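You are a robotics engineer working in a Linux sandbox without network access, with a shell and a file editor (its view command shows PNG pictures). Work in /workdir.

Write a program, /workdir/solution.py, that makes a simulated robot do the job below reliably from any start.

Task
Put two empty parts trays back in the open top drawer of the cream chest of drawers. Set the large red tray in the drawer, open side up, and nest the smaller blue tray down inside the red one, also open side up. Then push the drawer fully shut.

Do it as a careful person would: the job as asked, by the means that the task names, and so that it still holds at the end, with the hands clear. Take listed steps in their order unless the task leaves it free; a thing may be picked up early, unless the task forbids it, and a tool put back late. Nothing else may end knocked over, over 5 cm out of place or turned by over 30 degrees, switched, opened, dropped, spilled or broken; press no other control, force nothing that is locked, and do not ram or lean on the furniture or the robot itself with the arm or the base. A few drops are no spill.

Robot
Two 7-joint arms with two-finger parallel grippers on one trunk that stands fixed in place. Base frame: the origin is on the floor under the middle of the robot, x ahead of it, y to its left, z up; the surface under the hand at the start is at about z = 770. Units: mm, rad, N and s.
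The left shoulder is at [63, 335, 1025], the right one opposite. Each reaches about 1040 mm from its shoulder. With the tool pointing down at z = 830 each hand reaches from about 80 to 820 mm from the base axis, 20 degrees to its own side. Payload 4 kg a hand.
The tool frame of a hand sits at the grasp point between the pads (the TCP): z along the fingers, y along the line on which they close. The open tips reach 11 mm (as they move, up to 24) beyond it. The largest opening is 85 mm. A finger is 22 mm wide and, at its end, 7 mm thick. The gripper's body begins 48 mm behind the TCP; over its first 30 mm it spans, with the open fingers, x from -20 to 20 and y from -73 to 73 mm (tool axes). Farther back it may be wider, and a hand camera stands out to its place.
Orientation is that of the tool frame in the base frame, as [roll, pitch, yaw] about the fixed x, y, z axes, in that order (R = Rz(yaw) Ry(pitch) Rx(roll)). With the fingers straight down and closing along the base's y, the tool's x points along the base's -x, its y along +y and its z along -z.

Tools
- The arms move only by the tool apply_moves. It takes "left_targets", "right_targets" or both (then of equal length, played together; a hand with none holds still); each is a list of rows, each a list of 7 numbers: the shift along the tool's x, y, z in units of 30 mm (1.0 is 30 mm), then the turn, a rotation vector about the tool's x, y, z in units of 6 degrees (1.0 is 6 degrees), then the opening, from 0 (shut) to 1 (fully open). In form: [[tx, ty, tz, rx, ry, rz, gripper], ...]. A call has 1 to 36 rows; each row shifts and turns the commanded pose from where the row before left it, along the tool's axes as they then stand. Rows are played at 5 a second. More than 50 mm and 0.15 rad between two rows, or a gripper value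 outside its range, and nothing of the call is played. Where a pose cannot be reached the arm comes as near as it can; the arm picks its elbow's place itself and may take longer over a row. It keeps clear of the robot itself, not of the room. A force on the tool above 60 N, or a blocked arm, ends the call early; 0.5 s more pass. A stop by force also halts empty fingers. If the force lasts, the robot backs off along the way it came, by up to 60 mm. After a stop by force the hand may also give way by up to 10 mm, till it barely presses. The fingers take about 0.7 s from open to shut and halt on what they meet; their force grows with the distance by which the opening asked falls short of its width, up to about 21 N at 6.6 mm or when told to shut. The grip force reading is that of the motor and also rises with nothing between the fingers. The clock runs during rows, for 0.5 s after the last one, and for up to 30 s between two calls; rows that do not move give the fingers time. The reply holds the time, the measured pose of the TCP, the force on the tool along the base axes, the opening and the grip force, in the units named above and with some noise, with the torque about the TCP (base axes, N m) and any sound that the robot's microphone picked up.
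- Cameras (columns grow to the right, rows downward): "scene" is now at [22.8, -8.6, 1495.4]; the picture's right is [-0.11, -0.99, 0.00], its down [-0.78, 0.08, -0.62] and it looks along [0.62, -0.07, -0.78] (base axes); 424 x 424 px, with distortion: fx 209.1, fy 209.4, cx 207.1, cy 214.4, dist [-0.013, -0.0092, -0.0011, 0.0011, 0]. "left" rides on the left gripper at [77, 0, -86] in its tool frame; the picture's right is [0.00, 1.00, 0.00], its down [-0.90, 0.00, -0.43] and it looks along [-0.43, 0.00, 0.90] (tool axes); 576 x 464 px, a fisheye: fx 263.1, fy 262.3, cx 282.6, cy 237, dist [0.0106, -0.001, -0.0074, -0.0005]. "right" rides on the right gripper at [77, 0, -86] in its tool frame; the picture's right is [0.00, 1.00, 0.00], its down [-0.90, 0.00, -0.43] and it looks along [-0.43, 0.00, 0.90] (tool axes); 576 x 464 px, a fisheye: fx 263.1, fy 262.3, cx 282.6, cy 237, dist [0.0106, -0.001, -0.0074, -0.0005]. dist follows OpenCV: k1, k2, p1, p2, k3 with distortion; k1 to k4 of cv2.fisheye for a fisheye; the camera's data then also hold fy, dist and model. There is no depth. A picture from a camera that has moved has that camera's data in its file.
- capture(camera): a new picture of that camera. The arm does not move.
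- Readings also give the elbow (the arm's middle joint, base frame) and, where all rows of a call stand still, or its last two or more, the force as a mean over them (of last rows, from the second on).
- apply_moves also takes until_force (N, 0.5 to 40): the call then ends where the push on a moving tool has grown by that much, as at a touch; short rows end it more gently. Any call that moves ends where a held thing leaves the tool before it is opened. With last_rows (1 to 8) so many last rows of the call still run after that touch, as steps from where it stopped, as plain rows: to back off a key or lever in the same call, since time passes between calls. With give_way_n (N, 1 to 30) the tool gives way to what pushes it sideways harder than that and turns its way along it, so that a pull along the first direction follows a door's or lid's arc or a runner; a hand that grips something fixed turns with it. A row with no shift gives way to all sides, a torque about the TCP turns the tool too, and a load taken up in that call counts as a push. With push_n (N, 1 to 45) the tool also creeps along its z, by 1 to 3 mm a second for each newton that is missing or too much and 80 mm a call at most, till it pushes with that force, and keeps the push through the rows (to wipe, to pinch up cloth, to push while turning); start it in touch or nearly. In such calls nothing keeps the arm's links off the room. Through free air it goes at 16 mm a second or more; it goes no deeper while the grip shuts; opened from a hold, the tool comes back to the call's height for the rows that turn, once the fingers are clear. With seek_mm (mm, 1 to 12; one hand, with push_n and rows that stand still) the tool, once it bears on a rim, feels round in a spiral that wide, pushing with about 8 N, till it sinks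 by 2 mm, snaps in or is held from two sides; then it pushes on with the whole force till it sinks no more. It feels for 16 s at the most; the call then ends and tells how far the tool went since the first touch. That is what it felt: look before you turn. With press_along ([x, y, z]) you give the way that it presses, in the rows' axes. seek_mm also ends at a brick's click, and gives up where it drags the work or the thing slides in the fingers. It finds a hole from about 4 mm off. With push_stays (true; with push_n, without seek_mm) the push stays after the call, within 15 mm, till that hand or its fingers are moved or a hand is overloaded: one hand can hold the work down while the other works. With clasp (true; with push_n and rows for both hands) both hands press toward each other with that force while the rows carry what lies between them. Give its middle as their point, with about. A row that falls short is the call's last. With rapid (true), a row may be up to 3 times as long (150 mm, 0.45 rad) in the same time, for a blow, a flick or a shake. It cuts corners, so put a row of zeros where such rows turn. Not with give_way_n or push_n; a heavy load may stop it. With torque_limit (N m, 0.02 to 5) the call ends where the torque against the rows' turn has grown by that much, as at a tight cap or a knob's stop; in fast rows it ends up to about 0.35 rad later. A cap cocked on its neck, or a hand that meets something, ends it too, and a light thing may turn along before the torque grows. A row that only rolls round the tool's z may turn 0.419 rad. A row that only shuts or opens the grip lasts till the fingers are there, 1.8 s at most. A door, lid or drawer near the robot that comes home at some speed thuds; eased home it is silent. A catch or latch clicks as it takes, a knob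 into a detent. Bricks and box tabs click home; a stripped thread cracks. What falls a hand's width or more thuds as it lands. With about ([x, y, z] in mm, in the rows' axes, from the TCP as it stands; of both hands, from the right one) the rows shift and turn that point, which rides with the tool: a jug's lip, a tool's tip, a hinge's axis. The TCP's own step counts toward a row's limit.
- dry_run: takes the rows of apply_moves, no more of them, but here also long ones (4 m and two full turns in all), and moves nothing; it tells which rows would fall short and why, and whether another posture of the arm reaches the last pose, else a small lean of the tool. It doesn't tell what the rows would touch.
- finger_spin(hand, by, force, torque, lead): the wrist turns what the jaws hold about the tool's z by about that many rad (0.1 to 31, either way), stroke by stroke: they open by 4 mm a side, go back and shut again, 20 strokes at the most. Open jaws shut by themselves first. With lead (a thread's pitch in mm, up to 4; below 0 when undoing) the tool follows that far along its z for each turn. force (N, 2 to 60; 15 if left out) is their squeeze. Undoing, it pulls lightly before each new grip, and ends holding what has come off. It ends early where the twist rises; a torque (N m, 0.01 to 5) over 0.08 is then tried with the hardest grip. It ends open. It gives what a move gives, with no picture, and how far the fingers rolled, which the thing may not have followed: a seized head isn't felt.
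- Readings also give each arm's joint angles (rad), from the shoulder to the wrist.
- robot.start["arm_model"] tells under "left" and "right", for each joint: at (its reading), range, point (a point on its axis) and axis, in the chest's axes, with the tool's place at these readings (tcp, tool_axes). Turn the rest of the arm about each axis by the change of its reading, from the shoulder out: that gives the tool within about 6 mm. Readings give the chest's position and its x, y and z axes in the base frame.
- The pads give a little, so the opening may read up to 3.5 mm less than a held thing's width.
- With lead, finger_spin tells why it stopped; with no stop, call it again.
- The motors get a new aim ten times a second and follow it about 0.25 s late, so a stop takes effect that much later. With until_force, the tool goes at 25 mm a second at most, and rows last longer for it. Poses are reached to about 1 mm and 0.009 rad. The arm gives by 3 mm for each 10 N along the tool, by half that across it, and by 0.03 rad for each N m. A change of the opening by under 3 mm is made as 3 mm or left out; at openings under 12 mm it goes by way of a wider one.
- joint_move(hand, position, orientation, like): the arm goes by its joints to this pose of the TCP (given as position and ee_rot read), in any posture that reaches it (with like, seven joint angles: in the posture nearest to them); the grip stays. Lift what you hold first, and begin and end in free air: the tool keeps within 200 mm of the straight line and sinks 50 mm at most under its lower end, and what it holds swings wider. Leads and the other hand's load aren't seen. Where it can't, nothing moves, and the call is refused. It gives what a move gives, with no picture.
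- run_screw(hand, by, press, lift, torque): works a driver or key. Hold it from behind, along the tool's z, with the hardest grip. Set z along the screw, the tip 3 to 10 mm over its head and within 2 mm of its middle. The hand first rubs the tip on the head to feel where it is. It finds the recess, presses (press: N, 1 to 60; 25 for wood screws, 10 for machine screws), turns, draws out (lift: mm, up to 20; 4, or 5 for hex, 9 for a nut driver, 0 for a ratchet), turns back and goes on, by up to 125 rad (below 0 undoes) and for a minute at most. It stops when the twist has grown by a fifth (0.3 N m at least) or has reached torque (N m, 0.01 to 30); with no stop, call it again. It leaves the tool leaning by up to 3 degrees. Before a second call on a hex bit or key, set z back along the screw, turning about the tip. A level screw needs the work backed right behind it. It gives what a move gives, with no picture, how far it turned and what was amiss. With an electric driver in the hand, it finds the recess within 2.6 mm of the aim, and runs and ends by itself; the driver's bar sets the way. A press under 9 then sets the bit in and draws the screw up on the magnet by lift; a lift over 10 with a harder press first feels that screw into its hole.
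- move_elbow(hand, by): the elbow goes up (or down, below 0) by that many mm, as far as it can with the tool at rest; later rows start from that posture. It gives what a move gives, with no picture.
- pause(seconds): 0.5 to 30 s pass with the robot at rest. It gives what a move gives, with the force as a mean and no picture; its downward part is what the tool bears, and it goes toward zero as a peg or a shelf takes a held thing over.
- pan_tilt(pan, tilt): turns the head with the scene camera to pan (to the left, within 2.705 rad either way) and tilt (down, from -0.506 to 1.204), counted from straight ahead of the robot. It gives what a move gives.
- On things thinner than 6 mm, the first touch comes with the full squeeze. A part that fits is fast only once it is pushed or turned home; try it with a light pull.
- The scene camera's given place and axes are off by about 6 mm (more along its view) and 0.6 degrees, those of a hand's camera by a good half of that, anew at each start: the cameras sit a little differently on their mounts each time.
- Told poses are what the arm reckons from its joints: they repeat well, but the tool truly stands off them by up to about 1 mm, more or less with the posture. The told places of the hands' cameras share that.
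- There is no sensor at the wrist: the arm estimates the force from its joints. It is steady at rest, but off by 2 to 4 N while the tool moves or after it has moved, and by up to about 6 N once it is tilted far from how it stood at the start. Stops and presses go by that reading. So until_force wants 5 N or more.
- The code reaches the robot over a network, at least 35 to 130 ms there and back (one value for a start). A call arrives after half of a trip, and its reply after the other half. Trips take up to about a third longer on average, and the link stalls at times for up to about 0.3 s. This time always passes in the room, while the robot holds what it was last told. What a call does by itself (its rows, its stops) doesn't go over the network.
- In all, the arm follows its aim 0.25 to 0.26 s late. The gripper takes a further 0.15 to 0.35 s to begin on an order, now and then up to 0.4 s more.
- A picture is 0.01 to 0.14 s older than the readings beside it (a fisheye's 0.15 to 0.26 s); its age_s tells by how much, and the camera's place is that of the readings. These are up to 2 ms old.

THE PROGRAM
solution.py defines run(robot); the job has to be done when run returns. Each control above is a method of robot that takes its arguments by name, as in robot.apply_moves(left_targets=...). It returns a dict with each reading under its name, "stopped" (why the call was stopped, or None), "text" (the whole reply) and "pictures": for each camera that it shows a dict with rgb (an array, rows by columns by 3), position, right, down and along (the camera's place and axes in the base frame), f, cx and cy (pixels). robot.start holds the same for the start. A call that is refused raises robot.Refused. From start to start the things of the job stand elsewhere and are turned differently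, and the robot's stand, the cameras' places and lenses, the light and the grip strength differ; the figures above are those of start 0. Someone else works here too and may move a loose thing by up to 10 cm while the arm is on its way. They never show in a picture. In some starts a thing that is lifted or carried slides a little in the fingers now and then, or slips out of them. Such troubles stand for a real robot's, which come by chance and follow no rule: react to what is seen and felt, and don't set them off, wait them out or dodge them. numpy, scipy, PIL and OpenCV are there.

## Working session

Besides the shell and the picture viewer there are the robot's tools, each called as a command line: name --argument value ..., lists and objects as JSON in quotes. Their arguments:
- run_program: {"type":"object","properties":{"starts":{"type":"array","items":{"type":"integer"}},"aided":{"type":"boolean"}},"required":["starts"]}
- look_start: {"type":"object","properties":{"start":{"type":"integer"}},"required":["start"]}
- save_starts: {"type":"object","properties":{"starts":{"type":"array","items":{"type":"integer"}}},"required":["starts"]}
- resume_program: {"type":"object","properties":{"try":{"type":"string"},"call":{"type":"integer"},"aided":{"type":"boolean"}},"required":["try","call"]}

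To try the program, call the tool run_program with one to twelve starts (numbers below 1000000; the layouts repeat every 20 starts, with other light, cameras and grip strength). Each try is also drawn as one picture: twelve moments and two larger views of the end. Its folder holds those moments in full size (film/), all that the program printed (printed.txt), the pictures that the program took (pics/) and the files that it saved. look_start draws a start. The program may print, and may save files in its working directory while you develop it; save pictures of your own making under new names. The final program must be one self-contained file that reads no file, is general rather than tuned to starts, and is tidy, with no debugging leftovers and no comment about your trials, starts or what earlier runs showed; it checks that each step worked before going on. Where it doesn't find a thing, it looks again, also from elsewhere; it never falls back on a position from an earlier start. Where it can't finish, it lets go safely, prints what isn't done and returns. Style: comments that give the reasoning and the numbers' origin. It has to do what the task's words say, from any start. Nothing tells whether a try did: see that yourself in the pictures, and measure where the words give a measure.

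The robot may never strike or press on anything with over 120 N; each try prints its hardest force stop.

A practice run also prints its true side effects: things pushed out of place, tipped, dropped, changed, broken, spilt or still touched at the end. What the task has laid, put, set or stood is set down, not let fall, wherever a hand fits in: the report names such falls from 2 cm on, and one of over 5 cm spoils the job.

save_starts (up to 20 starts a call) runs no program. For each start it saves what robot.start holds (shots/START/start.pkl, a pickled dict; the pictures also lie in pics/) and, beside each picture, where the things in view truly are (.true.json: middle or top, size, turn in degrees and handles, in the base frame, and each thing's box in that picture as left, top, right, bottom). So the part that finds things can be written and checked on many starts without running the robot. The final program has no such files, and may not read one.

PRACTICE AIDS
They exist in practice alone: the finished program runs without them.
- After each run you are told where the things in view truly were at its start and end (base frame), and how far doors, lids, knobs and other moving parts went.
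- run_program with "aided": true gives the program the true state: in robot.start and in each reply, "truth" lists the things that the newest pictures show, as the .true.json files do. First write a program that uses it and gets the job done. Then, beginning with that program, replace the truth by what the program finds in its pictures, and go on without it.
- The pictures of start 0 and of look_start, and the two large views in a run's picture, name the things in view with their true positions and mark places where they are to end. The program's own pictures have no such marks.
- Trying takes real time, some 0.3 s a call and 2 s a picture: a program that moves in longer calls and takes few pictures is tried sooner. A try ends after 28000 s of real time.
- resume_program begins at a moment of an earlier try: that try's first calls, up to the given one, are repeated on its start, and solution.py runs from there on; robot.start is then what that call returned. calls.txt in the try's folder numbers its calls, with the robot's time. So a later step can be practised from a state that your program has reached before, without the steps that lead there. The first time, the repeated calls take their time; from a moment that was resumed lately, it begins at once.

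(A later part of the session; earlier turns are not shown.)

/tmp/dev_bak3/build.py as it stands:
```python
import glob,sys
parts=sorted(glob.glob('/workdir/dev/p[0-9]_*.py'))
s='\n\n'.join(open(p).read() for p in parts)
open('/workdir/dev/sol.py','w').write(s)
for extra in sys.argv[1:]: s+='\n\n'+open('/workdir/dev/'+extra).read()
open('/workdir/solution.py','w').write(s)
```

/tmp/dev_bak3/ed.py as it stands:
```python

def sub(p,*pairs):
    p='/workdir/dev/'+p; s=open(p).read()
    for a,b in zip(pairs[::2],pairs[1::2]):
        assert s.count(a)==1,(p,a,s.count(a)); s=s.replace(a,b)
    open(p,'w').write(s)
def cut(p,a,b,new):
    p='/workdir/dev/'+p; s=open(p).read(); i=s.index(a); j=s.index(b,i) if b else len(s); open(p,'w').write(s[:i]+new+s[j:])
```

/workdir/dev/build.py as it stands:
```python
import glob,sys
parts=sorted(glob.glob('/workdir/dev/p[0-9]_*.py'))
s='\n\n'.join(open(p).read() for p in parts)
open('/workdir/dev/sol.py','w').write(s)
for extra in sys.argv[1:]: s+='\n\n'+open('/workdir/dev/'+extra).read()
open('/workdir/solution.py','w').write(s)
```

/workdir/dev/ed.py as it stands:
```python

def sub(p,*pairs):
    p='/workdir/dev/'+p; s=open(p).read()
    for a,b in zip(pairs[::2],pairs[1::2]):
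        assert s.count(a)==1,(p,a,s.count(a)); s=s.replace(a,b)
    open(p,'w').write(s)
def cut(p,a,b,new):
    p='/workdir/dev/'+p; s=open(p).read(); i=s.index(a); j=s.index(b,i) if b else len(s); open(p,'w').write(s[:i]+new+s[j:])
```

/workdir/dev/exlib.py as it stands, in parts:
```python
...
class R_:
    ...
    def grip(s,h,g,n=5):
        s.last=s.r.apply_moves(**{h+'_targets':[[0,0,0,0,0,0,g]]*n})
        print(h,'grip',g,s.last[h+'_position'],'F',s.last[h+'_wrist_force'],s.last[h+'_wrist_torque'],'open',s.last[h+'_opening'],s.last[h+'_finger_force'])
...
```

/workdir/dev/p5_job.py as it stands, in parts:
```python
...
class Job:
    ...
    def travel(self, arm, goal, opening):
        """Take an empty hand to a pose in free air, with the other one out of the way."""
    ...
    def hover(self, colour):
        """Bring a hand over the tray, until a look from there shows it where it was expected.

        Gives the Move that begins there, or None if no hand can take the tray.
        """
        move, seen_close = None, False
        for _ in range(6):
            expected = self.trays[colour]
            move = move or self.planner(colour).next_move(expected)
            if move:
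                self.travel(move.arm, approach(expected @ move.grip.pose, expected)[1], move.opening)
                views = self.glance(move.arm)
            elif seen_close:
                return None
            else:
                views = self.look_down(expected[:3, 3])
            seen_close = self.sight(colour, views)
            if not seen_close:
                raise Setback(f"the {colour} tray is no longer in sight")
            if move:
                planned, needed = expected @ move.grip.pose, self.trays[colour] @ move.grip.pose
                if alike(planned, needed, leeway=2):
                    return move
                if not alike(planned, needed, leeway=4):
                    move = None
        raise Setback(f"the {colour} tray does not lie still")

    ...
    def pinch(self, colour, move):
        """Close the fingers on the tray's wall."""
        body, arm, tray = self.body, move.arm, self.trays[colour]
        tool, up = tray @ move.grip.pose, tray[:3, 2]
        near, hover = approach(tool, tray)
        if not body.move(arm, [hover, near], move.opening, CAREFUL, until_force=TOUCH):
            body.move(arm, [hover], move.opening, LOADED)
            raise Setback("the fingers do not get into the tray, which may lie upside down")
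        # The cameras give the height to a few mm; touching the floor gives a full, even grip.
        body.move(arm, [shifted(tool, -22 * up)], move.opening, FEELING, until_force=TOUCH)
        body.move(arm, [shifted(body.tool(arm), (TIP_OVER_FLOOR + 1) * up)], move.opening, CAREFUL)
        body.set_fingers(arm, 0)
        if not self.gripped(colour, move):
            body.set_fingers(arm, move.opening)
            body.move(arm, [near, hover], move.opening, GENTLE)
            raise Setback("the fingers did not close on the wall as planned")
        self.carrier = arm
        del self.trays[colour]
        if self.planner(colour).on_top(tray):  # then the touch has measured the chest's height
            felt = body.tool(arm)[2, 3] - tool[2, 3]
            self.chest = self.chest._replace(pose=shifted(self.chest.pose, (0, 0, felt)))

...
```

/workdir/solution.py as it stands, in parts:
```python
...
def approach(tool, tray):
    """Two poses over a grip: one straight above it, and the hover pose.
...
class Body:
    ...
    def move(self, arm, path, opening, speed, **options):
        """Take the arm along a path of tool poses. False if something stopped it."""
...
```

```bash
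cd /workdir && cat dev/mont.py | head -20; ls runs/021_start108/pics/*.png | xargs -n1 basename | tr '\n' ' '; echo; awk '{printf "%s:%s:%s ",$1,$2,substr($4,1,3)}' runs/021_start108/calls.txt; echo; ls runs/021_start106/pics/*.png | xargs -n1 basename | tr '\n' ' '; python3 - <<'EOF'
from PIL import Image, ImageDraw
def mont(files,out,w=420,cols=3):
    ims=[Image.open(f).convert('RGB') for f in files]
    h=w
    M=Image.new('RGB',(w*cols,h*((len(ims)+cols-1)//cols)))
    for i,(im,f) in enumerate(zip(ims,files)):
        im.thumbnail((w,h)); ImageDraw.Draw(im).text((3,3),f.split('/')[-1],fill='yellow'); M.paste(im,(i%cols*w,i//cols*h))
    M.save(out)
d='/workdir/runs/021_start104/pics/'
mont([d+x+'.png' for x in ['051_scene','053_scene','054_left','060_scene','062_scene','063_left']],'/tmp/m.png')
EOF
```

```text
import sys,numpy as np
from PIL import Image, ImageDraw
# usage: mont.py out cols scale files...
out,cols,sc=sys.argv[1],int(sys.argv[2]),float(sys.argv[3])
ims=[Image.open(f).convert('RGB') for f in sys.argv[4:]]
ims=[i.resize((int(i.width*sc),int(i.height*sc)),Image.LANCZOS) for i in ims]
w=max(i.width for i in ims);h=max(i.height for i in ims)
M=Image.new('RGB',(w*cols,h*((len(ims)+cols-1)//cols)))
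for k,i in enumerate(ims):
    M.paste(i,(w*(k%cols),h*(k//cols))); ImageDraw.Draw(M).text((w*(k%cols)+2,h*(k//cols)+2),sys.argv[4+k][-34:],fill=(255,255,0))
M.save(out)
000_left.png 000_right.png 000_scene.png 008_scene.png 010_scene.png 012_scene.png 013_left.png 014_right.png 017_left.png 020_left.png 026_scene.png 028_scene.png 029_right.png 031_scene.png 032_right.png 038_scene.png 039_right.png 049_scene.png 050_right.png 054_scene.png 057_scene.png 058_left.png 060_scene.png 061_left.png 067_scene.png 068_left.png 073_scene.png 075_scene.png 076_left.png 078_scene.png 079_left.png 090_scene.png 092_scene.png 093_left.png 095_scene.png 096_left.png 102_scene.png 103_left.png 113_scene.png 115_scene.png 116_left.png 122_scene.png 123_left.png 127_scene.png 129_scene.png 130_left.png 135_scene.png 136_left.png 138_scene.png 140_left.png 146_scene.png 147_left.png 151_scene.png 152_left.png 
1:2.2:app 2:10.2:joi 3:12.2:app 4:20.2:joi 5:21.9:pan 6:21.9:cap 7:24.0:pan 8:24.1:cap 9:25.7:pan 10:25.8:cap 11:27.2:cap 12:27.3:cap 13:31.4:app 14:31.4:cap 15:37.3:app 16:37.4:cap 17:40.5:app 18:44.8:joi 19:46.0:app 20:46.9:joi 21:47.0:cap 22:51.4:app 23:51.5:cap 24:51.6:cap 25:52.9:app 26:53.0:cap 27:53.4:cap 28:56.8:app 29:59.4:app 30:60.8:app 31:62.8:app 32:62.9:cap 33:63.0:cap 34:68.0:app 35:71.2:app 36:75.5:app 37:77.3:app 38:79.2:app 39:81.5:app 40:81.5:cap 41:81.6:cap 42:83.7:app 43:88.8:joi 44:88.8:cap 45:94.0:app 46:94.1:cap 47:94.2:cap 48:95.5:app 49:95.5:cap 50:95.6:cap 51:99.3:app 52:102.9:app 53:104.0:app 54:106.0:app 55:106.1:cap 56:106.2:cap 57:108.0:app 58:109.6:app 59:112.5:joi 60:112.6:cap 61:117.8:app 62:117.9:cap 63:118.0:cap 64:119.2:app 65:119.3:cap 66:119.4:cap 67:122.9:app 68:126.4:app 69:127.8:app 70:129.8:app 71:131.8:app 72:134.1:app 73:135.7:app 74:138.7:joi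 75:138.8:cap 76:143.7:app 77:143.8:cap 78:143.9:cap 79:146.0:app 80:146.1:cap 81:146.2:cap 82:150.3:app 83:153.7:app 84:154.9:app 85:157.1:app 86:157.2:cap 87:157.3:cap 88:158.9:app 89:161.9:app 90:165.9:app 91:167.7:app 92:169.7:app 93:171.6:app 94:175.7:joi 95:175.8:cap 96:179.4:app 97:179.5:cap 98:179.6:cap 99:183.1:app 100:186.0:app 101:187.2:app 102:189.2:app 103:189.3:cap 104:189.4:cap 105:192.1:app 106:193.8:app 107:197.2:joi 108:197.3:cap 109:202.0:app 110:202.1:cap 111:202.2:cap 112:205.7:app 113:209.1:app 114:210.4:app 115:212.4:app 116:212.5:cap 117:212.6:cap 118:214.5:app 119:214.6:cap 120:218.3:app 121:218.4:cap 122:223.3:app 123:225.1:app 124:227.1:app 125:229.2:app 126:229.3:cap 127:229.4:cap 128:231.2:app 129:234.4:joi 130:238.8:app 131:238.8:cap 132:238.9:cap 133:240.7:app 134:244.2:app 135:247.3:app 136:255.1:app 137:259.6:app 138:265.6:app 139:269.5:app 140:271.1:app 141:273.3:app 142:277.3:joi 
000_left.png 000_right.png 000_scene.png 008_scene.png 010_scene.png 012_scene.png 013_left.png 014_right.png 017_right.png 020_right.png 024_scene.png 026_scene.png 027_right.png 029_scene.png 030_right.png 036_scene.png 037_right.png 046_scene.png 047_right.png 050_scene.png 053_scene.png 054_left.png 056_scene.png 057_left.png 063_scene.png 064_left.png 074_scene.png 076_scene.png 077_right.png 083_scene.png 084_right.png 086_scene.png 088_right.png 094_scene.png 095_right.png 099_scene.png 100_right.png 
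```

View /tmp/m.png

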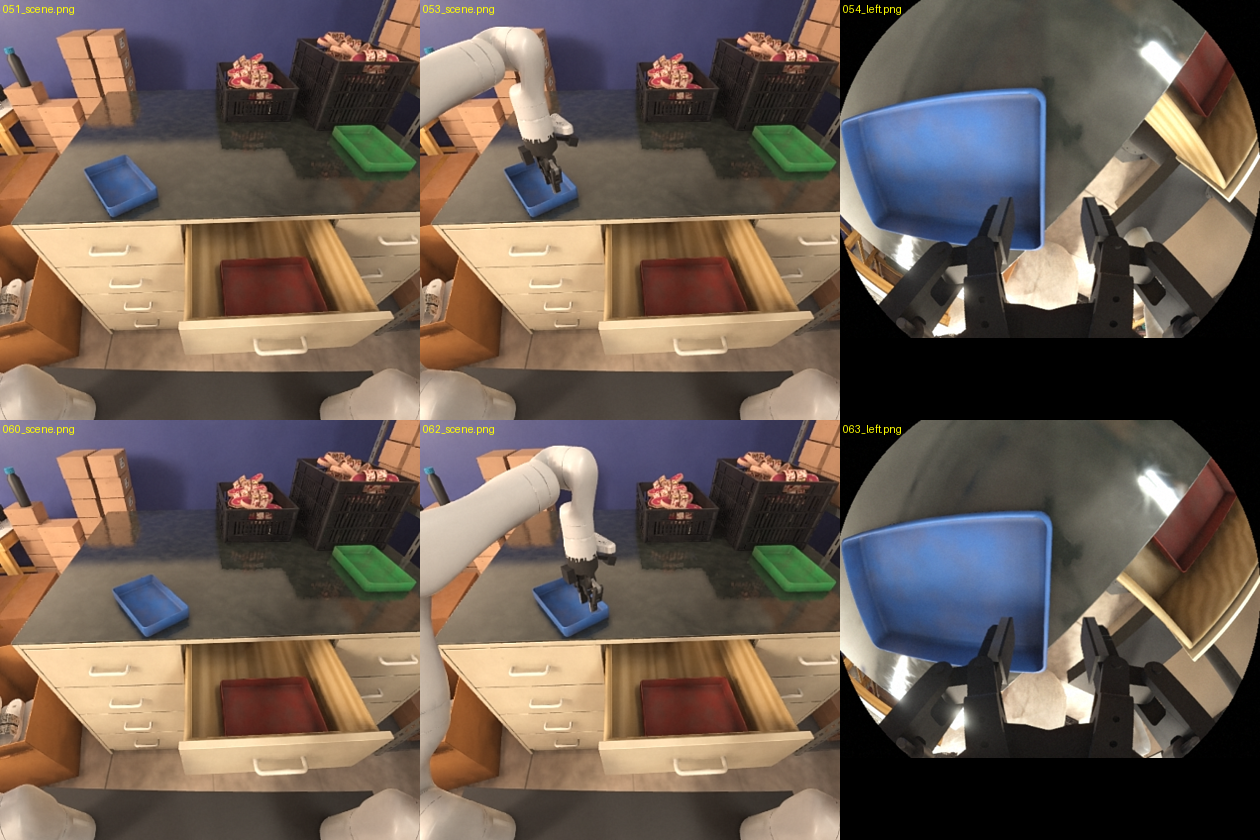

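```bash
cd /workdir && d=runs/021_start108/pics; e=runs/021_start106/pics; python3 dev/mont.py /tmp/m.png 3 0.75 $d/073_scene.png $d/078_scene.png $d/079_left.png $d/090_scene.png $d/096_left.png $d/152_left.png $e/094_scene.png $e/095_right.png $e/100_right.png; ls runs/021_start108/film
```

```text
00_0s.png
01_24s.png
02_52s.png
03_68s.png
04_94s.png
05_106s.png
06_134s.png
07_155s.png
08_189s.png
09_213s.png
10_255s.png
11_277s.png
```

View /tmp/m.png

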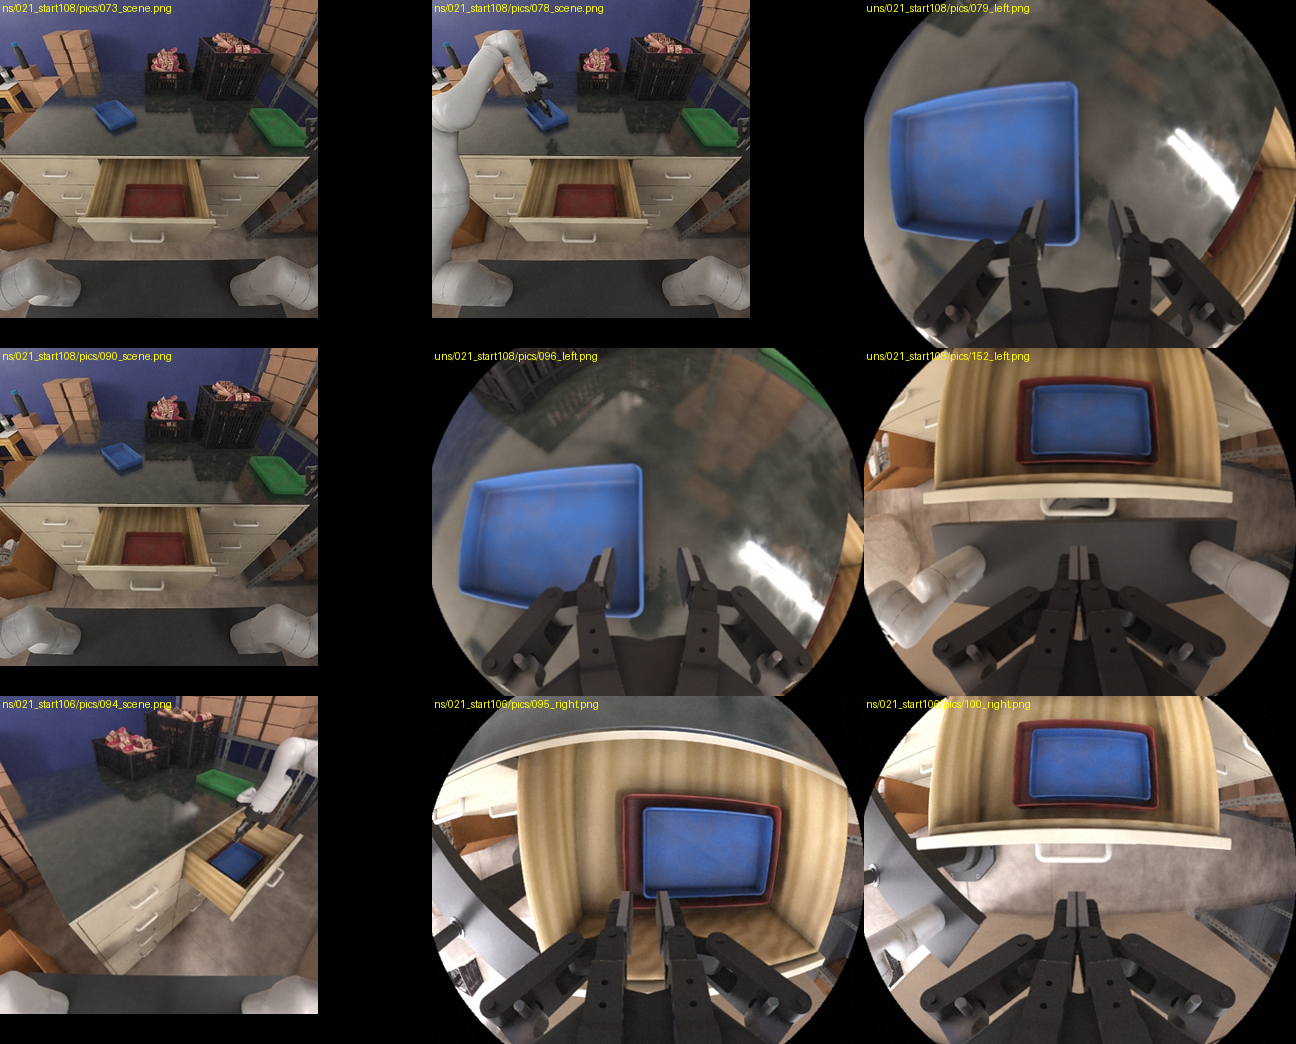

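```bash
cd /workdir && cat > /tmp/e.py <<'EOF'
import sys; sys.path.insert(0,'/workdir/dev')
from ed import *
sub('p5_job.py','''                self.travel(move.arm, approach(expected @ move.grip.pose, expected)[1], move.opening)
''','''                _, hover = approach(expected @ move.grip.pose, expected)
                self.travel(move.arm, hover, move.opening)
''',
'''"the fingers do not get into the tray, which may lie upside down"''',
'''"the fingers met something before they were in the tray"''')
EOF
python3 /tmp/e.py && python3 dev/build.py && awk 'length>100' solution.py | wc -l && python3 -B -c "import solution" && md5sum solution.py
```

```text
0
16f5a4bb8506b7939134af4ab4bd64c8  solution.py
```

run_program --starts '[110,111,112,113,114,115,116,117,118,119,520,521]'

```text
start 110: the program ran to its end; ended at 180 s after 81 calls; force stops 0; side effects: none; picture: runs/022_start110/film.png
truly, at the start (base frame, mm): reject tray middle [741.0, -156.0, 1032.0], turned 172.0 degrees; insole chest second column first drawer inside top [508.0, -176.0, 779.0], turned -175.0 degrees; strap tray middle [744.0, 212.0, 1027.0], turned -179.0 degrees; insole chest second column first drawer middle [480.0, -178.0, 837.0], slid to 300.0 (shut 0.0, open 420.0)
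truly, at the end (base frame, mm): reject tray middle [717.0, -184.0, 804.0], turned 95.0 degrees; strap tray middle [715.0, -189.0, 803.0], turned 94.0 degrees; insole chest second column first drawer middle [779.0, -154.0, 837.0], slid to -0.0 (shut 0.0, open 420.0); passed sample tray middle [803.0, -735.0, 1027.0], turned -175.0 degrees
truly, parts that move: insole chest second column first drawer slides from 0 (shut) to 420 (open) mm: 300 at the start, -0 to 300 on the way, -0 at the end; insole chest first column first drawer slides from 0 (shut) to 420 (open) mm: 0 at the start, 0 to 0 on the way, 0 at the end
Done: the trays are nested in the drawer, and the drawer is shut.

start 111: the program ran to its end; ended at 213 s after 93 calls; force stops 0; side effects: none; picture: runs/022_start111/film.png
truly, at the start (base frame, mm): reject tray middle [574.0, -505.0, 1021.0], turned 89.0 degrees; insole chest second column first drawer inside top [469.0, -273.0, 768.0], turned 173.0 degrees; strap tray middle [810.0, 194.0, 1016.0], turned 54.0 degrees; insole chest second column first drawer middle [441.0, -270.0, 826.0], slid to 300.0 (shut 0.0, open 420.0)
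truly, at the end (base frame, mm): reject tray middle [671.0, -324.0, 793.0], turned 83.0 degrees; strap tray middle [667.0, -334.0, 792.0], turned 83.0 degrees; insole chest second column first drawer middle [739.0, -306.0, 826.0], slid to -0.0 (shut 0.0, open 420.0); passed sample tray middle [651.0, -857.0, 1016.0], turned 173.0 degrees
truly, parts that move: insole chest second column first drawer slides from 0 (shut) to 420 (open) mm: 300 at the start, -0 to 300 on the way, -0 at the end; insole chest second column second drawer slides from 0 (shut) to 420 (open) mm: 0 at the start, 0 to 0 on the way, 0 at the end; insole chest first column first drawer slides from 0 (shut) to 420 (open) mm: 0 at the start, 0 to 0 on the way, 0 at the end; insole chest first column second drawer slides from 0 (shut) to 420 (open) mm: 0 at the start, 0 to 0 on the way, 0 at the end
Done: the trays are nested in the drawer, and the drawer is shut.

start 112: the program ran to its end; ended at 201 s after 96 calls; force stops 0; side effects: none; picture: runs/022_start112/film.png
truly, at the start (base frame, mm): reject tray middle [882.0, -288.0, 1021.0], turned -22.0 degrees; insole chest second column first drawer inside top [513.0, -181.0, 768.0], turned -174.0 degrees; strap tray middle [585.0, 304.0, 1016.0], turned 95.0 degrees; insole chest second column first drawer middle [485.0, -184.0, 827.0], slid to 300.0 (shut 0.0, open 420.0)
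truly, at the end (base frame, mm): reject tray middle [724.0, -185.0, 793.0], turned -84.0 degrees; strap tray middle [717.0, -194.0, 792.0], turned 95.0 degrees; insole chest second column first drawer middle [783.0, -154.0, 827.0], slid to -0.0 (shut 0.0, open 420.0)
truly, parts that move: insole chest second column first drawer slides from 0 (shut) to 420 (open) mm: 300 at the start, -0 to 300 on the way, -0 at the end; insole chest third column first drawer slides from 0 (shut) to 420 (open) mm: 0 at the start, 0 to 0 on the way, 0 at the end; insole chest second column second drawer slides from 0 (shut) to 420 (open) mm: 0 at the start, 0 to 0 on the way, 0 at the end; insole chest first column first drawer slides from 0 (shut) to 420 (open) mm: 0 at the start, 0 to 0 on the way, 0 at the end
Done: the trays are nested in the drawer, and the drawer is shut.

start 113: the program ran to its end; ended at 291 s after 130 calls; force stops 0; side effects: none; picture: runs/022_start113/film.png
truly, at the start (base frame, mm): reject tray middle [717.0, -167.0, 1027.0], turned -166.0 degrees; insole chest second column first drawer inside top [489.0, -245.0, 774.0], turned 178.0 degrees; strap tray middle [903.0, 227.0, 1022.0], turned 48.0 degrees; insole chest second column first drawer middle [461.0, -244.0, 832.0], slid to 300.0 (shut 0.0, open 420.0)
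truly, at the end (base frame, mm): reject tray middle [698.0, -275.0, 799.0], turned 88.0 degrees; strap tray middle [695.0, -279.0, 798.0], turned 88.0 degrees; insole chest second column first drawer middle [761.0, -255.0, 832.0], slid to -0.0 (shut 0.0, open 420.0); passed sample tray middle [722.0, -706.0, 1022.0], turned 178.0 degrees
truly, parts that move: insole chest second column first drawer slides from 0 (shut) to 420 (open) mm: 300 at the start, -0 to 300 on the way, -0 at the end; insole chest second column second drawer slides from 0 (shut) to 420 (open) mm: 0 at the start, 0 to 0 on the way, 0 at the end; insole chest first column first drawer slides from 0 (shut) to 420 (open) mm: 0 at the start, 0 to 0 on the way, 0 at the end; insole chest first column second drawer slides from 0 (shut) to 420 (open) mm: 0 at the start, 0 to 0 on the way, 0 at the end
Trying again: the tray slipped out of the fingers.
Trying again: the tray slipped out of the fingers.
Done: the trays are nested in the drawer, and the drawer is shut.

start 114: the program ran to its end; ended at 246 s after 114 calls; force stops 0; side effects: none; picture: runs/022_start114/film.png
truly, at the start (base frame, mm): reject tray middle [751.0, -102.0, 1021.0], turned -97.0 degrees; insole chest second column first drawer inside top [475.0, -217.0, 768.0], turned 177.0 degrees; strap tray middle [746.0, 287.0, 1016.0], turned -52.0 degrees; insole chest second column first drawer middle [447.0, -215.0, 826.0], slid to 300.0 (shut 0.0, open 420.0)
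truly, at the end (base frame, mm): reject tray middle [685.0, -210.0, 793.0], turned -93.0 degrees; strap tray middle [685.0, -207.0, 792.0], turned -93.0 degrees; insole chest second column first drawer middle [746.0, -233.0, 826.0], slid to -0.0 (shut 0.0, open 420.0); passed sample tray middle [703.0, -594.0, 1016.0], turned 177.0 degrees
truly, parts that move: insole chest second column first drawer slides from 0 (shut) to 420 (open) mm: 300 at the start, -0 to 300.1 on the way, -0 at the end; insole chest first column first drawer slides from 0 (shut) to 420 (open) mm: 0 at the start, 0 to 0 on the way, 0 at the end
Trying again: the tray slipped out of the fingers.
Done: the trays are nested in the drawer, and the drawer is shut.

start 115: the program ran to its end; ended at 175 s after 78 calls; force stops 0; side effects: none; picture: runs/022_start115/film.png
truly, at the start (base frame, mm): reject tray middle [788.0, -282.0, 1016.0], turned 162.0 degrees; insole chest second column first drawer inside top [476.0, -190.0, 763.0], turned -178.0 degrees; strap tray middle [607.0, 273.0, 1011.0], turned 108.0 degrees; insole chest second column first drawer middle [447.0, -191.0, 822.0], slid to 300.0 (shut 0.0, open 420.0)
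truly, at the end (base frame, mm): reject tray middle [686.0, -205.0, 788.0], turned 92.0 degrees; strap tray middle [682.0, -209.0, 787.0], turned 92.0 degrees; insole chest second column first drawer middle [747.0, -178.0, 822.0], slid to -0.0 (shut 0.0, open 420.0); passed sample tray middle [750.0, -748.0, 1011.0], turned -178.0 degrees
truly, parts that move: insole chest second column first drawer slides from 0 (shut) to 420 (open) mm: 300 at the start, -0 to 300 on the way, -0 at the end; insole chest first column first drawer slides from 0 (shut) to 420 (open) mm: 0 at the start, 0 to 0 on the way, 0 at the end
Done: the trays are nested in the drawer, and the drawer is shut.

start 116: the program ran to its end; ended at 171 s after 77 calls; force stops 0; side effects: none; picture: runs/022_start116/film.png
truly, at the start (base frame, mm): reject tray middle [689.0, -237.0, 1034.0], turned -126.0 degrees; insole chest second column first drawer inside top [464.0, -167.0, 781.0], turned 178.0 degrees; strap tray middle [727.0, 144.0, 1029.0], turned 25.0 degrees; insole chest second column first drawer middle [436.0, -166.0, 839.0], slid to 300.0 (shut 0.0, open 420.0)
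truly, at the end (base frame, mm): reject tray middle [671.0, -155.0, 806.0], turned -91.0 degrees; insole chest second column first drawer inside top [764.0, -176.0, 781.0], turned 178.0 degrees; strap tray middle [672.0, -161.0, 805.0], turned -91.0 degrees; insole chest second column first drawer middle [735.0, -175.0, 839.0], slid to -0.0 (shut 0.0, open 420.0); passed sample tray middle [697.0, -740.0, 1029.0], turned 178.0 degrees
truly, parts that move: insole chest second column first drawer slides from 0 (shut) to 420 (open) mm: 300 at the start, -0 to 300 on the way, -0 at the end; insole chest third column first drawer slides from 0 (shut) to 420 (open) mm: 0 at the start, 0 to 0 on the way, 0 at the end; insole chest second column second drawer slides from 0 (shut) to 420 (open) mm: 0 at the start, 0 to 0 on the way, 0 at the end; insole chest first column first drawer slides from 0 (shut) to 420 (open) mm: 0 at the start, 0 to 0 on the way, 0 at the end
Done: the trays are nested in the drawer, and the drawer is shut.

start 117: the program ran to its end; ended at 176 s after 77 calls; force stops 0; side effects: none; picture: runs/022_start117/film.png
truly, at the start (base frame, mm): reject tray middle [747.0, -425.0, 1033.0], turned -57.0 degrees; insole chest second column first drawer inside top [479.0, -182.0, 780.0], turned -176.0 degrees; strap tray middle [779.0, 172.0, 1028.0], turned 100.0 degrees; insole chest second column first drawer middle [451.0, -184.0, 838.0], slid to 300.0 (shut 0.0, open 420.0)
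truly, at the end (base frame, mm): reject tray middle [692.0, -191.0, 805.0], turned -87.0 degrees; strap tray middle [691.0, -194.0, 804.0], turned 93.0 degrees; insole chest second column first drawer middle [751.0, -165.0, 838.0], slid to -0.0 (shut 0.0, open 420.0)
truly, parts that move: insole chest second column first drawer slides from 0 (shut) to 420 (open) mm: 300 at the start, -0 to 300 on the way, -0 at the end; insole chest third column first drawer slides from 0 (shut) to 420 (open) mm: 0 at the start, 0 to 0 on the way, 0 at the end; insole chest first column first drawer slides from 0 (shut) to 420 (open) mm: 0 at the start, 0 to 0 on the way, 0 at the end; insole chest first column second drawer slides from 0 (shut) to 420 (open) mm: 0 at the start, 0 to 0 on the way, 0 at the end
Done: the trays are nested in the drawer, and the drawer is shut.

start 118: the program ran to its end; ended at 176 s after 75 calls; force stops 0; side effects: none; picture: runs/022_start118/film.png
truly, at the start (base frame, mm): reject tray middle [807.0, -171.0, 1016.0], turned -176.0 degrees; insole chest second column first drawer inside top [462.0, -52.0, 763.0], turned -177.0 degrees; strap tray middle [641.0, 113.0, 1011.0], turned -84.0 degrees; insole chest second column first drawer middle [433.0, -53.0, 821.0], slid to 300.0 (shut 0.0, open 420.0)
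truly, at the end (base frame, mm): reject tray middle [672.0, -65.0, 788.0], turned 93.0 degrees; strap tray middle [671.0, -72.0, 787.0], turned -87.0 degrees; insole chest second column first drawer middle [733.0, -37.0, 821.0], slid to -0.0 (shut 0.0, open 420.0); passed sample tray middle [743.0, -642.0, 1011.0], turned -177.0 degrees; insole chest first column first drawer middle [707.0, 450.0, 821.0], slid to 0.0 (shut 0.0, open 420.0)
truly, parts that move: insole chest second column first drawer slides from 0 (shut) to 420 (open) mm: 300 at the start, -0 to 300 on the way, -0 at the end; insole chest first column first drawer slides from 0 (shut) to 420 (open) mm: 0 at the start, 0 to 0 on the way, 0 at the end; insole chest third column first drawer slides from 0 (shut) to 420 (open) mm: 0 at the start, 0 to 0 on the way, 0 at the end
Done: the trays are nested in the drawer, and the drawer is shut.

start 119: the program ran to its end; ended at 168 s after 76 calls; force stops 0; side effects: none; picture: runs/022_start119/film.png
truly, at the start (base frame, mm): reject tray middle [690.0, -87.0, 1019.0], turned 76.0 degrees; insole chest second column first drawer inside top [467.0, -56.0, 766.0], turned 174.0 degrees; strap tray middle [707.0, 301.0, 1014.0], turned 98.0 degrees; insole chest second column first drawer middle [439.0, -53.0, 825.0], slid to 300.0 (shut 0.0, open 420.0)
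truly, at the end (base frame, mm): reject tray middle [679.0, -54.0, 791.0], turned 85.0 degrees; strap tray middle [681.0, -49.0, 790.0], turned 85.0 degrees; insole chest second column first drawer middle [738.0, -83.0, 825.0], slid to -0.0 (shut 0.0, open 420.0); passed sample tray middle [660.0, -640.0, 1014.0], turned 174.0 degrees; insole chest third column first drawer middle [689.0, -569.0, 825.0], slid to 0.0 (shut 0.0, open 420.0)
truly, parts that move: insole chest second column first drawer slides from 0 (shut) to 420 (open) mm: 300 at the start, -0 to 300 on the way, -0 at the end; insole chest third column first drawer slides from 0 (shut) to 420 (open) mm: 0 at the start, 0 to 0 on the way, 0 at the end; insole chest second column second drawer slides from 0 (shut) to 420 (open) mm: 0 at the start, 0 to 0 on the way, 0 at the end; insole chest first column first drawer slides from 0 (shut) to 420 (open) mm: 0 at the start, 0 to 0 on the way, 0 at the end
Done: the trays are nested in the drawer, and the drawer is shut.

start 520: the program ran to its end; ended at 180 s after 79 calls; force stops 0; side effects: none; picture: runs/022_start520/film.png
truly, at the start (base frame, mm): reject tray middle [746.0, -3.0, 1029.0], turned -159.0 degrees; insole chest second column first drawer inside top [477.0, -185.0, 776.0], turned -176.0 degrees; strap tray middle [782.0, 382.0, 1024.0], turned -22.0 degrees; insole chest second column first drawer middle [449.0, -187.0, 835.0], slid to 300.0 (shut 0.0, open 420.0)
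truly, at the end (base frame, mm): reject tray middle [689.0, -196.0, 801.0], turned 95.0 degrees; strap tray middle [690.0, -200.0, 800.0], turned -85.0 degrees; insole chest second column first drawer middle [748.0, -164.0, 835.0], slid to -0.0 (shut 0.0, open 420.0); passed sample tray middle [753.0, -503.0, 1024.0], turned -176.0 degrees
truly, parts that move: insole chest second column first drawer slides from 0 (shut) to 420 (open) mm: 300 at the start, -0 to 300 on the way, -0 at the end; insole chest first column first drawer slides from 0 (shut) to 420 (open) mm: 0 at the start, 0 to 0 on the way, 0 at the end; insole chest second column second drawer slides from 0 (shut) to 420 (open) mm: 0 at the start, 0 to 0 on the way, 0 at the end; insole chest first column second drawer slides from 0 (shut) to 420 (open) mm: 0 at the start, 0 to 0 on the way, 0 at the end
Done: the trays are nested in the drawer, and the drawer is shut.

start 521: the program ran to its end; ended at 201 s after 89 calls; force stops 0; side effects: none; picture: runs/022_start521/film.png
truly, at the start (base frame, mm): reject tray middle [697.0, -330.0, 1026.0], turned -98.0 degrees; insole chest second column first drawer inside top [499.0, -154.0, 773.0], turned -174.0 degrees; strap tray middle [869.0, 316.0, 1021.0], turned 38.0 degrees; insole chest second column first drawer middle [471.0, -157.0, 831.0], slid to 300.0 (shut 0.0, open 420.0)
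truly, at the end (base frame, mm): reject tray middle [703.0, -156.0, 798.0], turned -84.0 degrees; insole chest second column first drawer inside top [797.0, -121.0, 773.0], turned -174.0 degrees; strap tray middle [702.0, -159.0, 797.0], turned 96.0 degrees; insole chest second column first drawer middle [769.0, -124.0, 831.0], slid to -0.0 (shut 0.0, open 420.0)
truly, parts that move: insole chest second column first drawer slides from 0 (shut) to 420 (open) mm: 300 at the start, -0 to 300 on the way, -0 at the end; insole chest first column first drawer slides from 0 (shut) to 420 (open) mm: 0 at the start, 0 to 0 on the way, 0 at the end; insole chest first column second drawer slides from 0 (shut) to 420 (open) mm: 0 at the start, 0 to 0 on the way, 0 at the end
Done: the trays are nested in the drawer, and the drawer is shut.
```

run_program --starts '[7302,18443,25564,36785,47106,58227,69348,70469,81592,92613,103734,214851]'

```text
start 7302: the program ran to its end; ended at 168 s after 74 calls; force stops 0; side effects: none; picture: runs/023_start7302/film.png
truly, at the start (base frame, mm): reject tray middle [695.0, -157.0, 1020.0], turned 94.0 degrees; insole chest second column first drawer inside top [489.0, -24.0, 767.0], turned 173.0 degrees; strap tray middle [767.0, 174.0, 1015.0], turned -26.0 degrees; insole chest second column first drawer middle [460.0, -21.0, 826.0], slid to 300.0 (shut 0.0, open 420.0)
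truly, at the end (base frame, mm): reject tray middle [694.0, -76.0, 792.0], turned 83.0 degrees; insole chest second column first drawer inside top [786.0, -60.0, 767.0], turned 173.0 degrees; strap tray middle [695.0, -81.0, 791.0], turned -97.0 degrees; insole chest second column first drawer middle [758.0, -57.0, 826.0], slid to -0.0 (shut 0.0, open 420.0); passed sample tray middle [666.0, -648.0, 1015.0], turned 173.0 degrees; insole chest third column first drawer middle [700.0, -541.0, 826.0], slid to 0.0 (shut 0.0, open 420.0)
truly, parts that move: insole chest second column first drawer slides from 0 (shut) to 420 (open) mm: 300 at the start, -0 to 300 on the way, -0 at the end; insole chest third column first drawer slides from 0 (shut) to 420 (open) mm: 0 at the start, 0 to 0 on the way, 0 at the end; insole chest second column second drawer slides from 0 (shut) to 420 (open) mm: 0 at the start, 0 to 0 on the way, 0 at the end; insole chest first column first drawer slides from 0 (shut) to 420 (open) mm: 0 at the start, 0 to 0 on the way, 0 at the end
Done: the trays are nested in the drawer, and the drawer is shut.

start 18443: the program ran to its end; ended at 174 s after 75 calls; force stops 0; side effects: none; picture: runs/023_start18443/film.png
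truly, at the start (base frame, mm): reject tray middle [786.0, -329.0, 1015.0], turned 102.0 degrees; insole chest second column first drawer inside top [470.0, -167.0, 763.0], turned -176.0 degrees; strap tray middle [619.0, -28.0, 1010.0], turned 1.0 degrees; insole chest second column first drawer middle [442.0, -169.0, 821.0], slid to 300.0 (shut 0.0, open 420.0)
truly, at the end (base frame, mm): reject tray middle [683.0, -177.0, 787.0], turned 94.0 degrees; strap tray middle [685.0, -185.0, 786.0], turned -87.0 degrees; insole chest second column first drawer middle [741.0, -150.0, 821.0], slid to -0.0 (shut 0.0, open 420.0); passed sample tray middle [758.0, -744.0, 1010.0], turned -176.0 degrees
truly, parts that move: insole chest second column first drawer slides from 0 (shut) to 420 (open) mm: 300 at the start, -0 to 300 on the way, -0 at the end
Done: the trays are nested in the drawer, and the drawer is shut.

start 25564: the program ran to its end; ended at 177 s after 77 calls; force stops 0; side effects: none; picture: runs/023_start25564/film.png
truly, at the start (base frame, mm): reject tray middle [672.0, -268.0, 1024.0], turned -53.0 degrees; insole chest second column first drawer inside top [469.0, -166.0, 771.0], turned -177.0 degrees; strap tray middle [640.0, 295.0, 1019.0], turned -143.0 degrees; insole chest second column first drawer middle [441.0, -167.0, 829.0], slid to 300.0 (shut 0.0, open 420.0)
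truly, at the end (base frame, mm): reject tray middle [674.0, -180.0, 796.0], turned -87.0 degrees; insole chest second column first drawer inside top [769.0, -151.0, 771.0], turned -177.0 degrees; strap tray middle [672.0, -186.0, 795.0], turned 93.0 degrees; insole chest second column first drawer middle [740.0, -152.0, 829.0], slid to -0.0 (shut 0.0, open 420.0)
truly, parts that move: insole chest second column first drawer slides from 0 (shut) to 420 (open) mm: 300 at the start, -0 to 300 on the way, -0 at the end; insole chest first column first drawer slides from 0 (shut) to 420 (open) mm: 0 at the start, 0 to 0 on the way, 0 at the end
Done: the trays are nested in the drawer, and the drawer is shut.

start 36785: the program ran to its end; ended at 171 s after 80 calls; force stops 0; side effects: none; picture: runs/023_start36785/film.png
truly, at the start (base frame, mm): reject tray middle [768.0, -253.0, 1017.0], turned 128.0 degrees; insole chest second column first drawer inside top [484.0, -95.0, 764.0], turned 177.0 degrees; strap tray middle [739.0, 212.0, 1012.0], turned -57.0 degrees; insole chest second column first drawer middle [456.0, -93.0, 823.0], slid to 300.0 (shut 0.0, open 420.0)
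truly, at the end (base frame, mm): reject tray middle [692.0, -134.0, 789.0], turned 87.0 degrees; strap tray middle [691.0, -138.0, 788.0], turned -93.0 degrees; insole chest second column first drawer middle [755.0, -111.0, 823.0], slid to -0.0 (shut 0.0, open 420.0); passed sample tray middle [701.0, -651.0, 1012.0], turned 177.0 degrees
truly, parts that move: insole chest second column first drawer slides from 0 (shut) to 420 (open) mm: 300 at the start, -0 to 300 on the way, -0 at the end; insole chest second column second drawer slides from 0 (shut) to 420 (open) mm: 0 at the start, 0 to 0 on the way, 0 at the end; insole chest first column first drawer slides from 0 (shut) to 420 (open) mm: 0 at the start, 0 to 0 on the way, 0 at the end; insole chest first column second drawer slides from 0 (shut) to 420 (open) mm: 0 at the start, 0 to 0 on the way, 0 at the end
Done: the trays are nested in the drawer, and the drawer is shut.

start 47106: the program ran to its end; ended at 194 s after 92 calls; force stops 0; side effects: none; picture: runs/023_start47106/film.png
truly, at the start (base frame, mm): reject tray middle [810.0, -237.0, 1020.0], turned -49.0 degrees; insole chest second column first drawer inside top [711.0, -337.0, 767.0], turned -138.0 degrees; strap tray middle [573.0, 294.0, 1015.0], turned 172.0 degrees; insole chest second column first drawer middle [690.0, -356.0, 825.0], slid to 300.0 (shut 0.0, open 420.0)
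truly, at the end (base frame, mm): strap tray middle [889.0, -223.0, 791.0], turned 132.0 degrees; insole chest second column first drawer middle [914.0, -156.0, 825.0], slid to -0.0 (shut 0.0, open 420.0)
truly, parts that move: insole chest second column first drawer slides from 0 (shut) to 420 (open) mm: 300 at the start, -0 to 300 on the way, -0 at the end; insole chest first column first drawer slides from 0 (shut) to 420 (open) mm: 0 at the start, 0 to 0 on the way, 0 at the end; insole chest second column second drawer slides from 0 (shut) to 420 (open) mm: 0 at the start, 0 to 0 on the way, 0 at the end; insole chest first column second drawer slides from 0 (shut) to 420 (open) mm: 0 at the start, 0 to 0 on the way, 0 at the end
Done: the trays are nested in the drawer, and the drawer is shut.

start 58227: the program ran to its end; ended at 203 s after 88 calls; force stops 0; side effects: none; picture: runs/023_start58227/film.png
truly, at the start (base frame, mm): reject tray middle [763.0, -78.0, 1028.0], turned -165.0 degrees; insole chest second column first drawer inside top [675.0, -336.0, 775.0], turned -137.0 degrees; strap tray middle [441.0, 173.0, 1023.0], turned -54.0 degrees; insole chest second column first drawer middle [655.0, -355.0, 833.0], slid to 300.0 (shut 0.0, open 420.0)
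truly, at the end (base frame, mm): reject tray middle [845.0, -207.0, 800.0], turned 134.0 degrees; strap tray middle [846.0, -214.0, 799.0], turned 134.0 degrees; insole chest second column first drawer middle [873.0, -149.0, 833.0], slid to -0.0 (shut 0.0, open 420.0)
truly, parts that move: insole chest second column first drawer slides from 0 (shut) to 420 (open) mm: 300 at the start, -0 to 300 on the way, -0 at the end; insole chest first column first drawer slides from 0 (shut) to 420 (open) mm: 0 at the start, 0 to 0 on the way, 0 at the end; insole chest second column second drawer slides from 0 (shut) to 420 (open) mm: 0 at the start, 0 to 0 on the way, 0 at the end; insole chest first column second drawer slides from 0 (shut) to 420 (open) mm: 0 at the start, 0 to 0 on the way, 0 at the end
Trying again: the fingers did not close on the wall as planned.
Done: the trays are nested in the drawer, and the drawer is shut.

start 69348: the program ran to its end; ended at 239 s after 124 calls; force stops 0; side effects: none; picture: runs/023_start69348/film.png
truly, at the start (base frame, mm): reject tray middle [819.0, -117.0, 1021.0], turned 172.0 degrees; insole chest second column first drawer inside top [493.0, 26.0, 768.0], turned 179.0 degrees; strap tray middle [873.0, 219.0, 1016.0], turned 37.0 degrees; insole chest second column first drawer middle [465.0, 26.0, 826.0], slid to 300.0 (shut 0.0, open 420.0)
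truly, at the end (base frame, mm): reject tray middle [701.0, 0.0, 793.0], turned 89.0 degrees; strap tray middle [701.0, -7.0, 792.0], turned 89.0 degrees; insole chest second column first drawer middle [765.0, 21.0, 826.0], slid to -0.0 (shut 0.0, open 420.0); passed sample tray middle [733.0, -661.0, 1016.0], turned 179.0 degrees
truly, parts that move: insole chest second column first drawer slides from 0 (shut) to 420 (open) mm: 300 at the start, -0 to 300 on the way, -0 at the end; insole chest third column first drawer slides from 0 (shut) to 420 (open) mm: 0 at the start, 0 to 0 on the way, 0 at the end; insole chest first column first drawer slides from 0 (shut) to 420 (open) mm: 0 at the start, 0 to 0 on the way, 0 at the end
Trying again: the tray slipped out of the fingers.
Trying again: the tray slipped out of the fingers.
Done: the trays are nested in the drawer, and the drawer is shut.

start 70469: the program ran to its end; ended at 180 s after 81 calls; force stops 0; side effects: none; picture: runs/023_start70469/film.png
truly, at the start (base frame, mm): reject tray middle [804.0, -180.0, 1029.0], turned 51.0 degrees; insole chest second column first drawer inside top [486.0, -144.0, 776.0], turned -173.0 degrees; strap tray middle [633.0, 151.0, 1024.0], turned -179.0 degrees; insole chest second column first drawer middle [458.0, -148.0, 834.0], slid to 300.0 (shut 0.0, open 420.0)
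truly, at the end (base frame, mm): reject tray middle [698.0, -146.0, 801.0], turned -83.0 degrees; strap tray middle [697.0, -152.0, 800.0], turned 97.0 degrees; insole chest second column first drawer middle [756.0, -111.0, 834.0], slid to -0.0 (shut 0.0, open 420.0)
truly, parts that move: insole chest second column first drawer slides from 0 (shut) to 420 (open) mm: 300 at the start, -0 to 300 on the way, -0 at the end; insole chest third column first drawer slides from 0 (shut) to 420 (open) mm: 0 at the start, 0 to 0 on the way, 0 at the end; insole chest first column first drawer slides from 0 (shut) to 420 (open) mm: 0 at the start, 0 to 0 on the way, 0 at the end
Done: the trays are nested in the drawer, and the drawer is shut.

start 81592: the program ran to its end; ended at 208 s after 96 calls; force stops 0; side effects: none; picture: runs/023_start81592/film.png
truly, at the start (base frame, mm): reject tray middle [882.0, -288.0, 1023.0], turned -22.0 degrees; insole chest second column first drawer inside top [513.0, -181.0, 771.0], turned -174.0 degrees; strap tray middle [585.0, 304.0, 1018.0], turned 95.0 degrees; insole chest second column first drawer middle [485.0, -184.0, 829.0], slid to 300.0 (shut 0.0, open 420.0)
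truly, at the end (base frame, mm): reject tray middle [724.0, -184.0, 795.0], turned -85.0 degrees; strap tray middle [717.0, -189.0, 794.0], turned 95.0 degrees; insole chest second column first drawer middle [783.0, -154.0, 829.0], slid to -0.0 (shut 0.0, open 420.0)
truly, parts that move: insole chest second column first drawer slides from 0 (shut) to 420 (open) mm: 300 at the start, -0 to 300 on the way, -0 at the end; insole chest third column first drawer slides from 0 (shut) to 420 (open) mm: 0 at the start, 0 to 0 on the way, 0 at the end; insole chest second column second drawer slides from 0 (shut) to 420 (open) mm: 0 at the start, 0 to 0 on the way, 0 at the end; insole chest first column first drawer slides from 0 (shut) to 420 (open) mm: 0 at the start, 0 to 0 on the way, 0 at the end
Done: the trays are nested in the drawer, and the drawer is shut.

start 92613: the program ran to its end; ended at 276 s after 123 calls; force stops 0; side effects: none; picture: runs/023_start92613/film.png
truly, at the start (base frame, mm): reject tray middle [717.0, -167.0, 1023.0], turned -166.0 degrees; insole chest second column first drawer inside top [489.0, -245.0, 770.0], turned 178.0 degrees; strap tray middle [903.0, 227.0, 1018.0], turned 48.0 degrees; insole chest second column first drawer middle [461.0, -244.0, 829.0], slid to 300.0 (shut 0.0, open 420.0)
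truly, at the end (base frame, mm): reject tray middle [692.0, -280.0, 795.0], turned 88.0 degrees; strap tray middle [690.0, -284.0, 794.0], turned 88.0 degrees; insole chest second column first drawer middle [761.0, -255.0, 829.0], slid to -0.0 (shut 0.0, open 420.0); passed sample tray middle [722.0, -706.0, 1018.0], turned 178.0 degrees
truly, parts that move: insole chest second column first drawer slides from 0 (shut) to 420 (open) mm: 300 at the start, -0 to 300 on the way, -0 at the end; insole chest second column second drawer slides from 0 (shut) to 420 (open) mm: 0 at the start, 0 to 0 on the way, 0 at the end; insole chest first column first drawer slides from 0 (shut) to 420 (open) mm: 0 at the start, 0 to 0 on the way, 0 at the end; insole chest first column second drawer slides from 0 (shut) to 420 (open) mm: 0 at the start, 0 to 0 on the way, 0 at the end
Trying again: the tray slipped out of the fingers.
Done: the trays are nested in the drawer, and the drawer is shut.

start 103734: the program ran to its end; ended at 174 s after 80 calls; force stops 0; side effects: none; picture: runs/023_start103734/film.png
truly, at the start (base frame, mm): reject tray middle [751.0, -102.0, 1034.0], turned -97.0 degrees; insole chest second column first drawer inside top [475.0, -217.0, 781.0], turned 177.0 degrees; strap tray middle [746.0, 287.0, 1029.0], turned -52.0 degrees; insole chest second column first drawer middle [447.0, -215.0, 840.0], slid to 300.0 (shut 0.0, open 420.0)
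truly, at the end (base frame, mm): reject tray middle [685.0, -259.0, 806.0], turned -93.0 degrees; insole chest second column first drawer inside top [775.0, -235.0, 781.0], turned 177.0 degrees; strap tray middle [686.0, -263.0, 805.0], turned -92.0 degrees; insole chest second column first drawer middle [746.0, -233.0, 840.0], slid to -0.0 (shut 0.0, open 420.0); passed sample tray middle [703.0, -594.0, 1029.0], turned 177.0 degrees
truly, parts that move: insole chest second column first drawer slides from 0 (shut) to 420 (open) mm: 300 at the start, -0 to 300 on the way, -0 at the end; insole chest first column first drawer slides from 0 (shut) to 420 (open) mm: 0 at the start, 0 to 0 on the way, 0 at the end
Done: the trays are nested in the drawer, and the drawer is shut.

start 214851: the program ran to its end; ended at 202 s after 98 calls; force stops 0; side effects: none; picture: runs/023_start214851/film.png
truly, at the start (base frame, mm): reject tray middle [575.0, -505.0, 1032.0], turned 89.0 degrees; insole chest second column first drawer inside top [470.0, -273.0, 779.0], turned 173.0 degrees; strap tray middle [810.0, 195.0, 1027.0], turned 54.0 degrees; insole chest second column first drawer middle [441.0, -269.0, 837.0], slid to 300.0 (shut 0.0, open 420.0)
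truly, at the end (base frame, mm): reject tray middle [672.0, -326.0, 804.0], turned 83.0 degrees; strap tray middle [671.0, -333.0, 803.0], turned 83.0 degrees; insole chest second column first drawer middle [739.0, -305.0, 837.0], slid to -0.0 (shut 0.0, open 420.0); passed sample tray middle [651.0, -857.0, 1027.0], turned 173.0 degrees
truly, parts that move: insole chest second column first drawer slides from 0 (shut) to 420 (open) mm: 300 at the start, -0 to 300 on the way, -0 at the end; insole chest second column second drawer slides from 0 (shut) to 420 (open) mm: 0 at the start, 0 to 0 on the way, 0 at the end; insole chest first column first drawer slides from 0 (shut) to 420 (open) mm: 0 at the start, 0 to 0 on the way, 0 at the end; insole chest first column second drawer slides from 0 (shut) to 420 (open) mm: 0 at the start, 0 to 0 on the way, 0 at the end
Done: the trays are nested in the drawer, and the drawer is shut.
```

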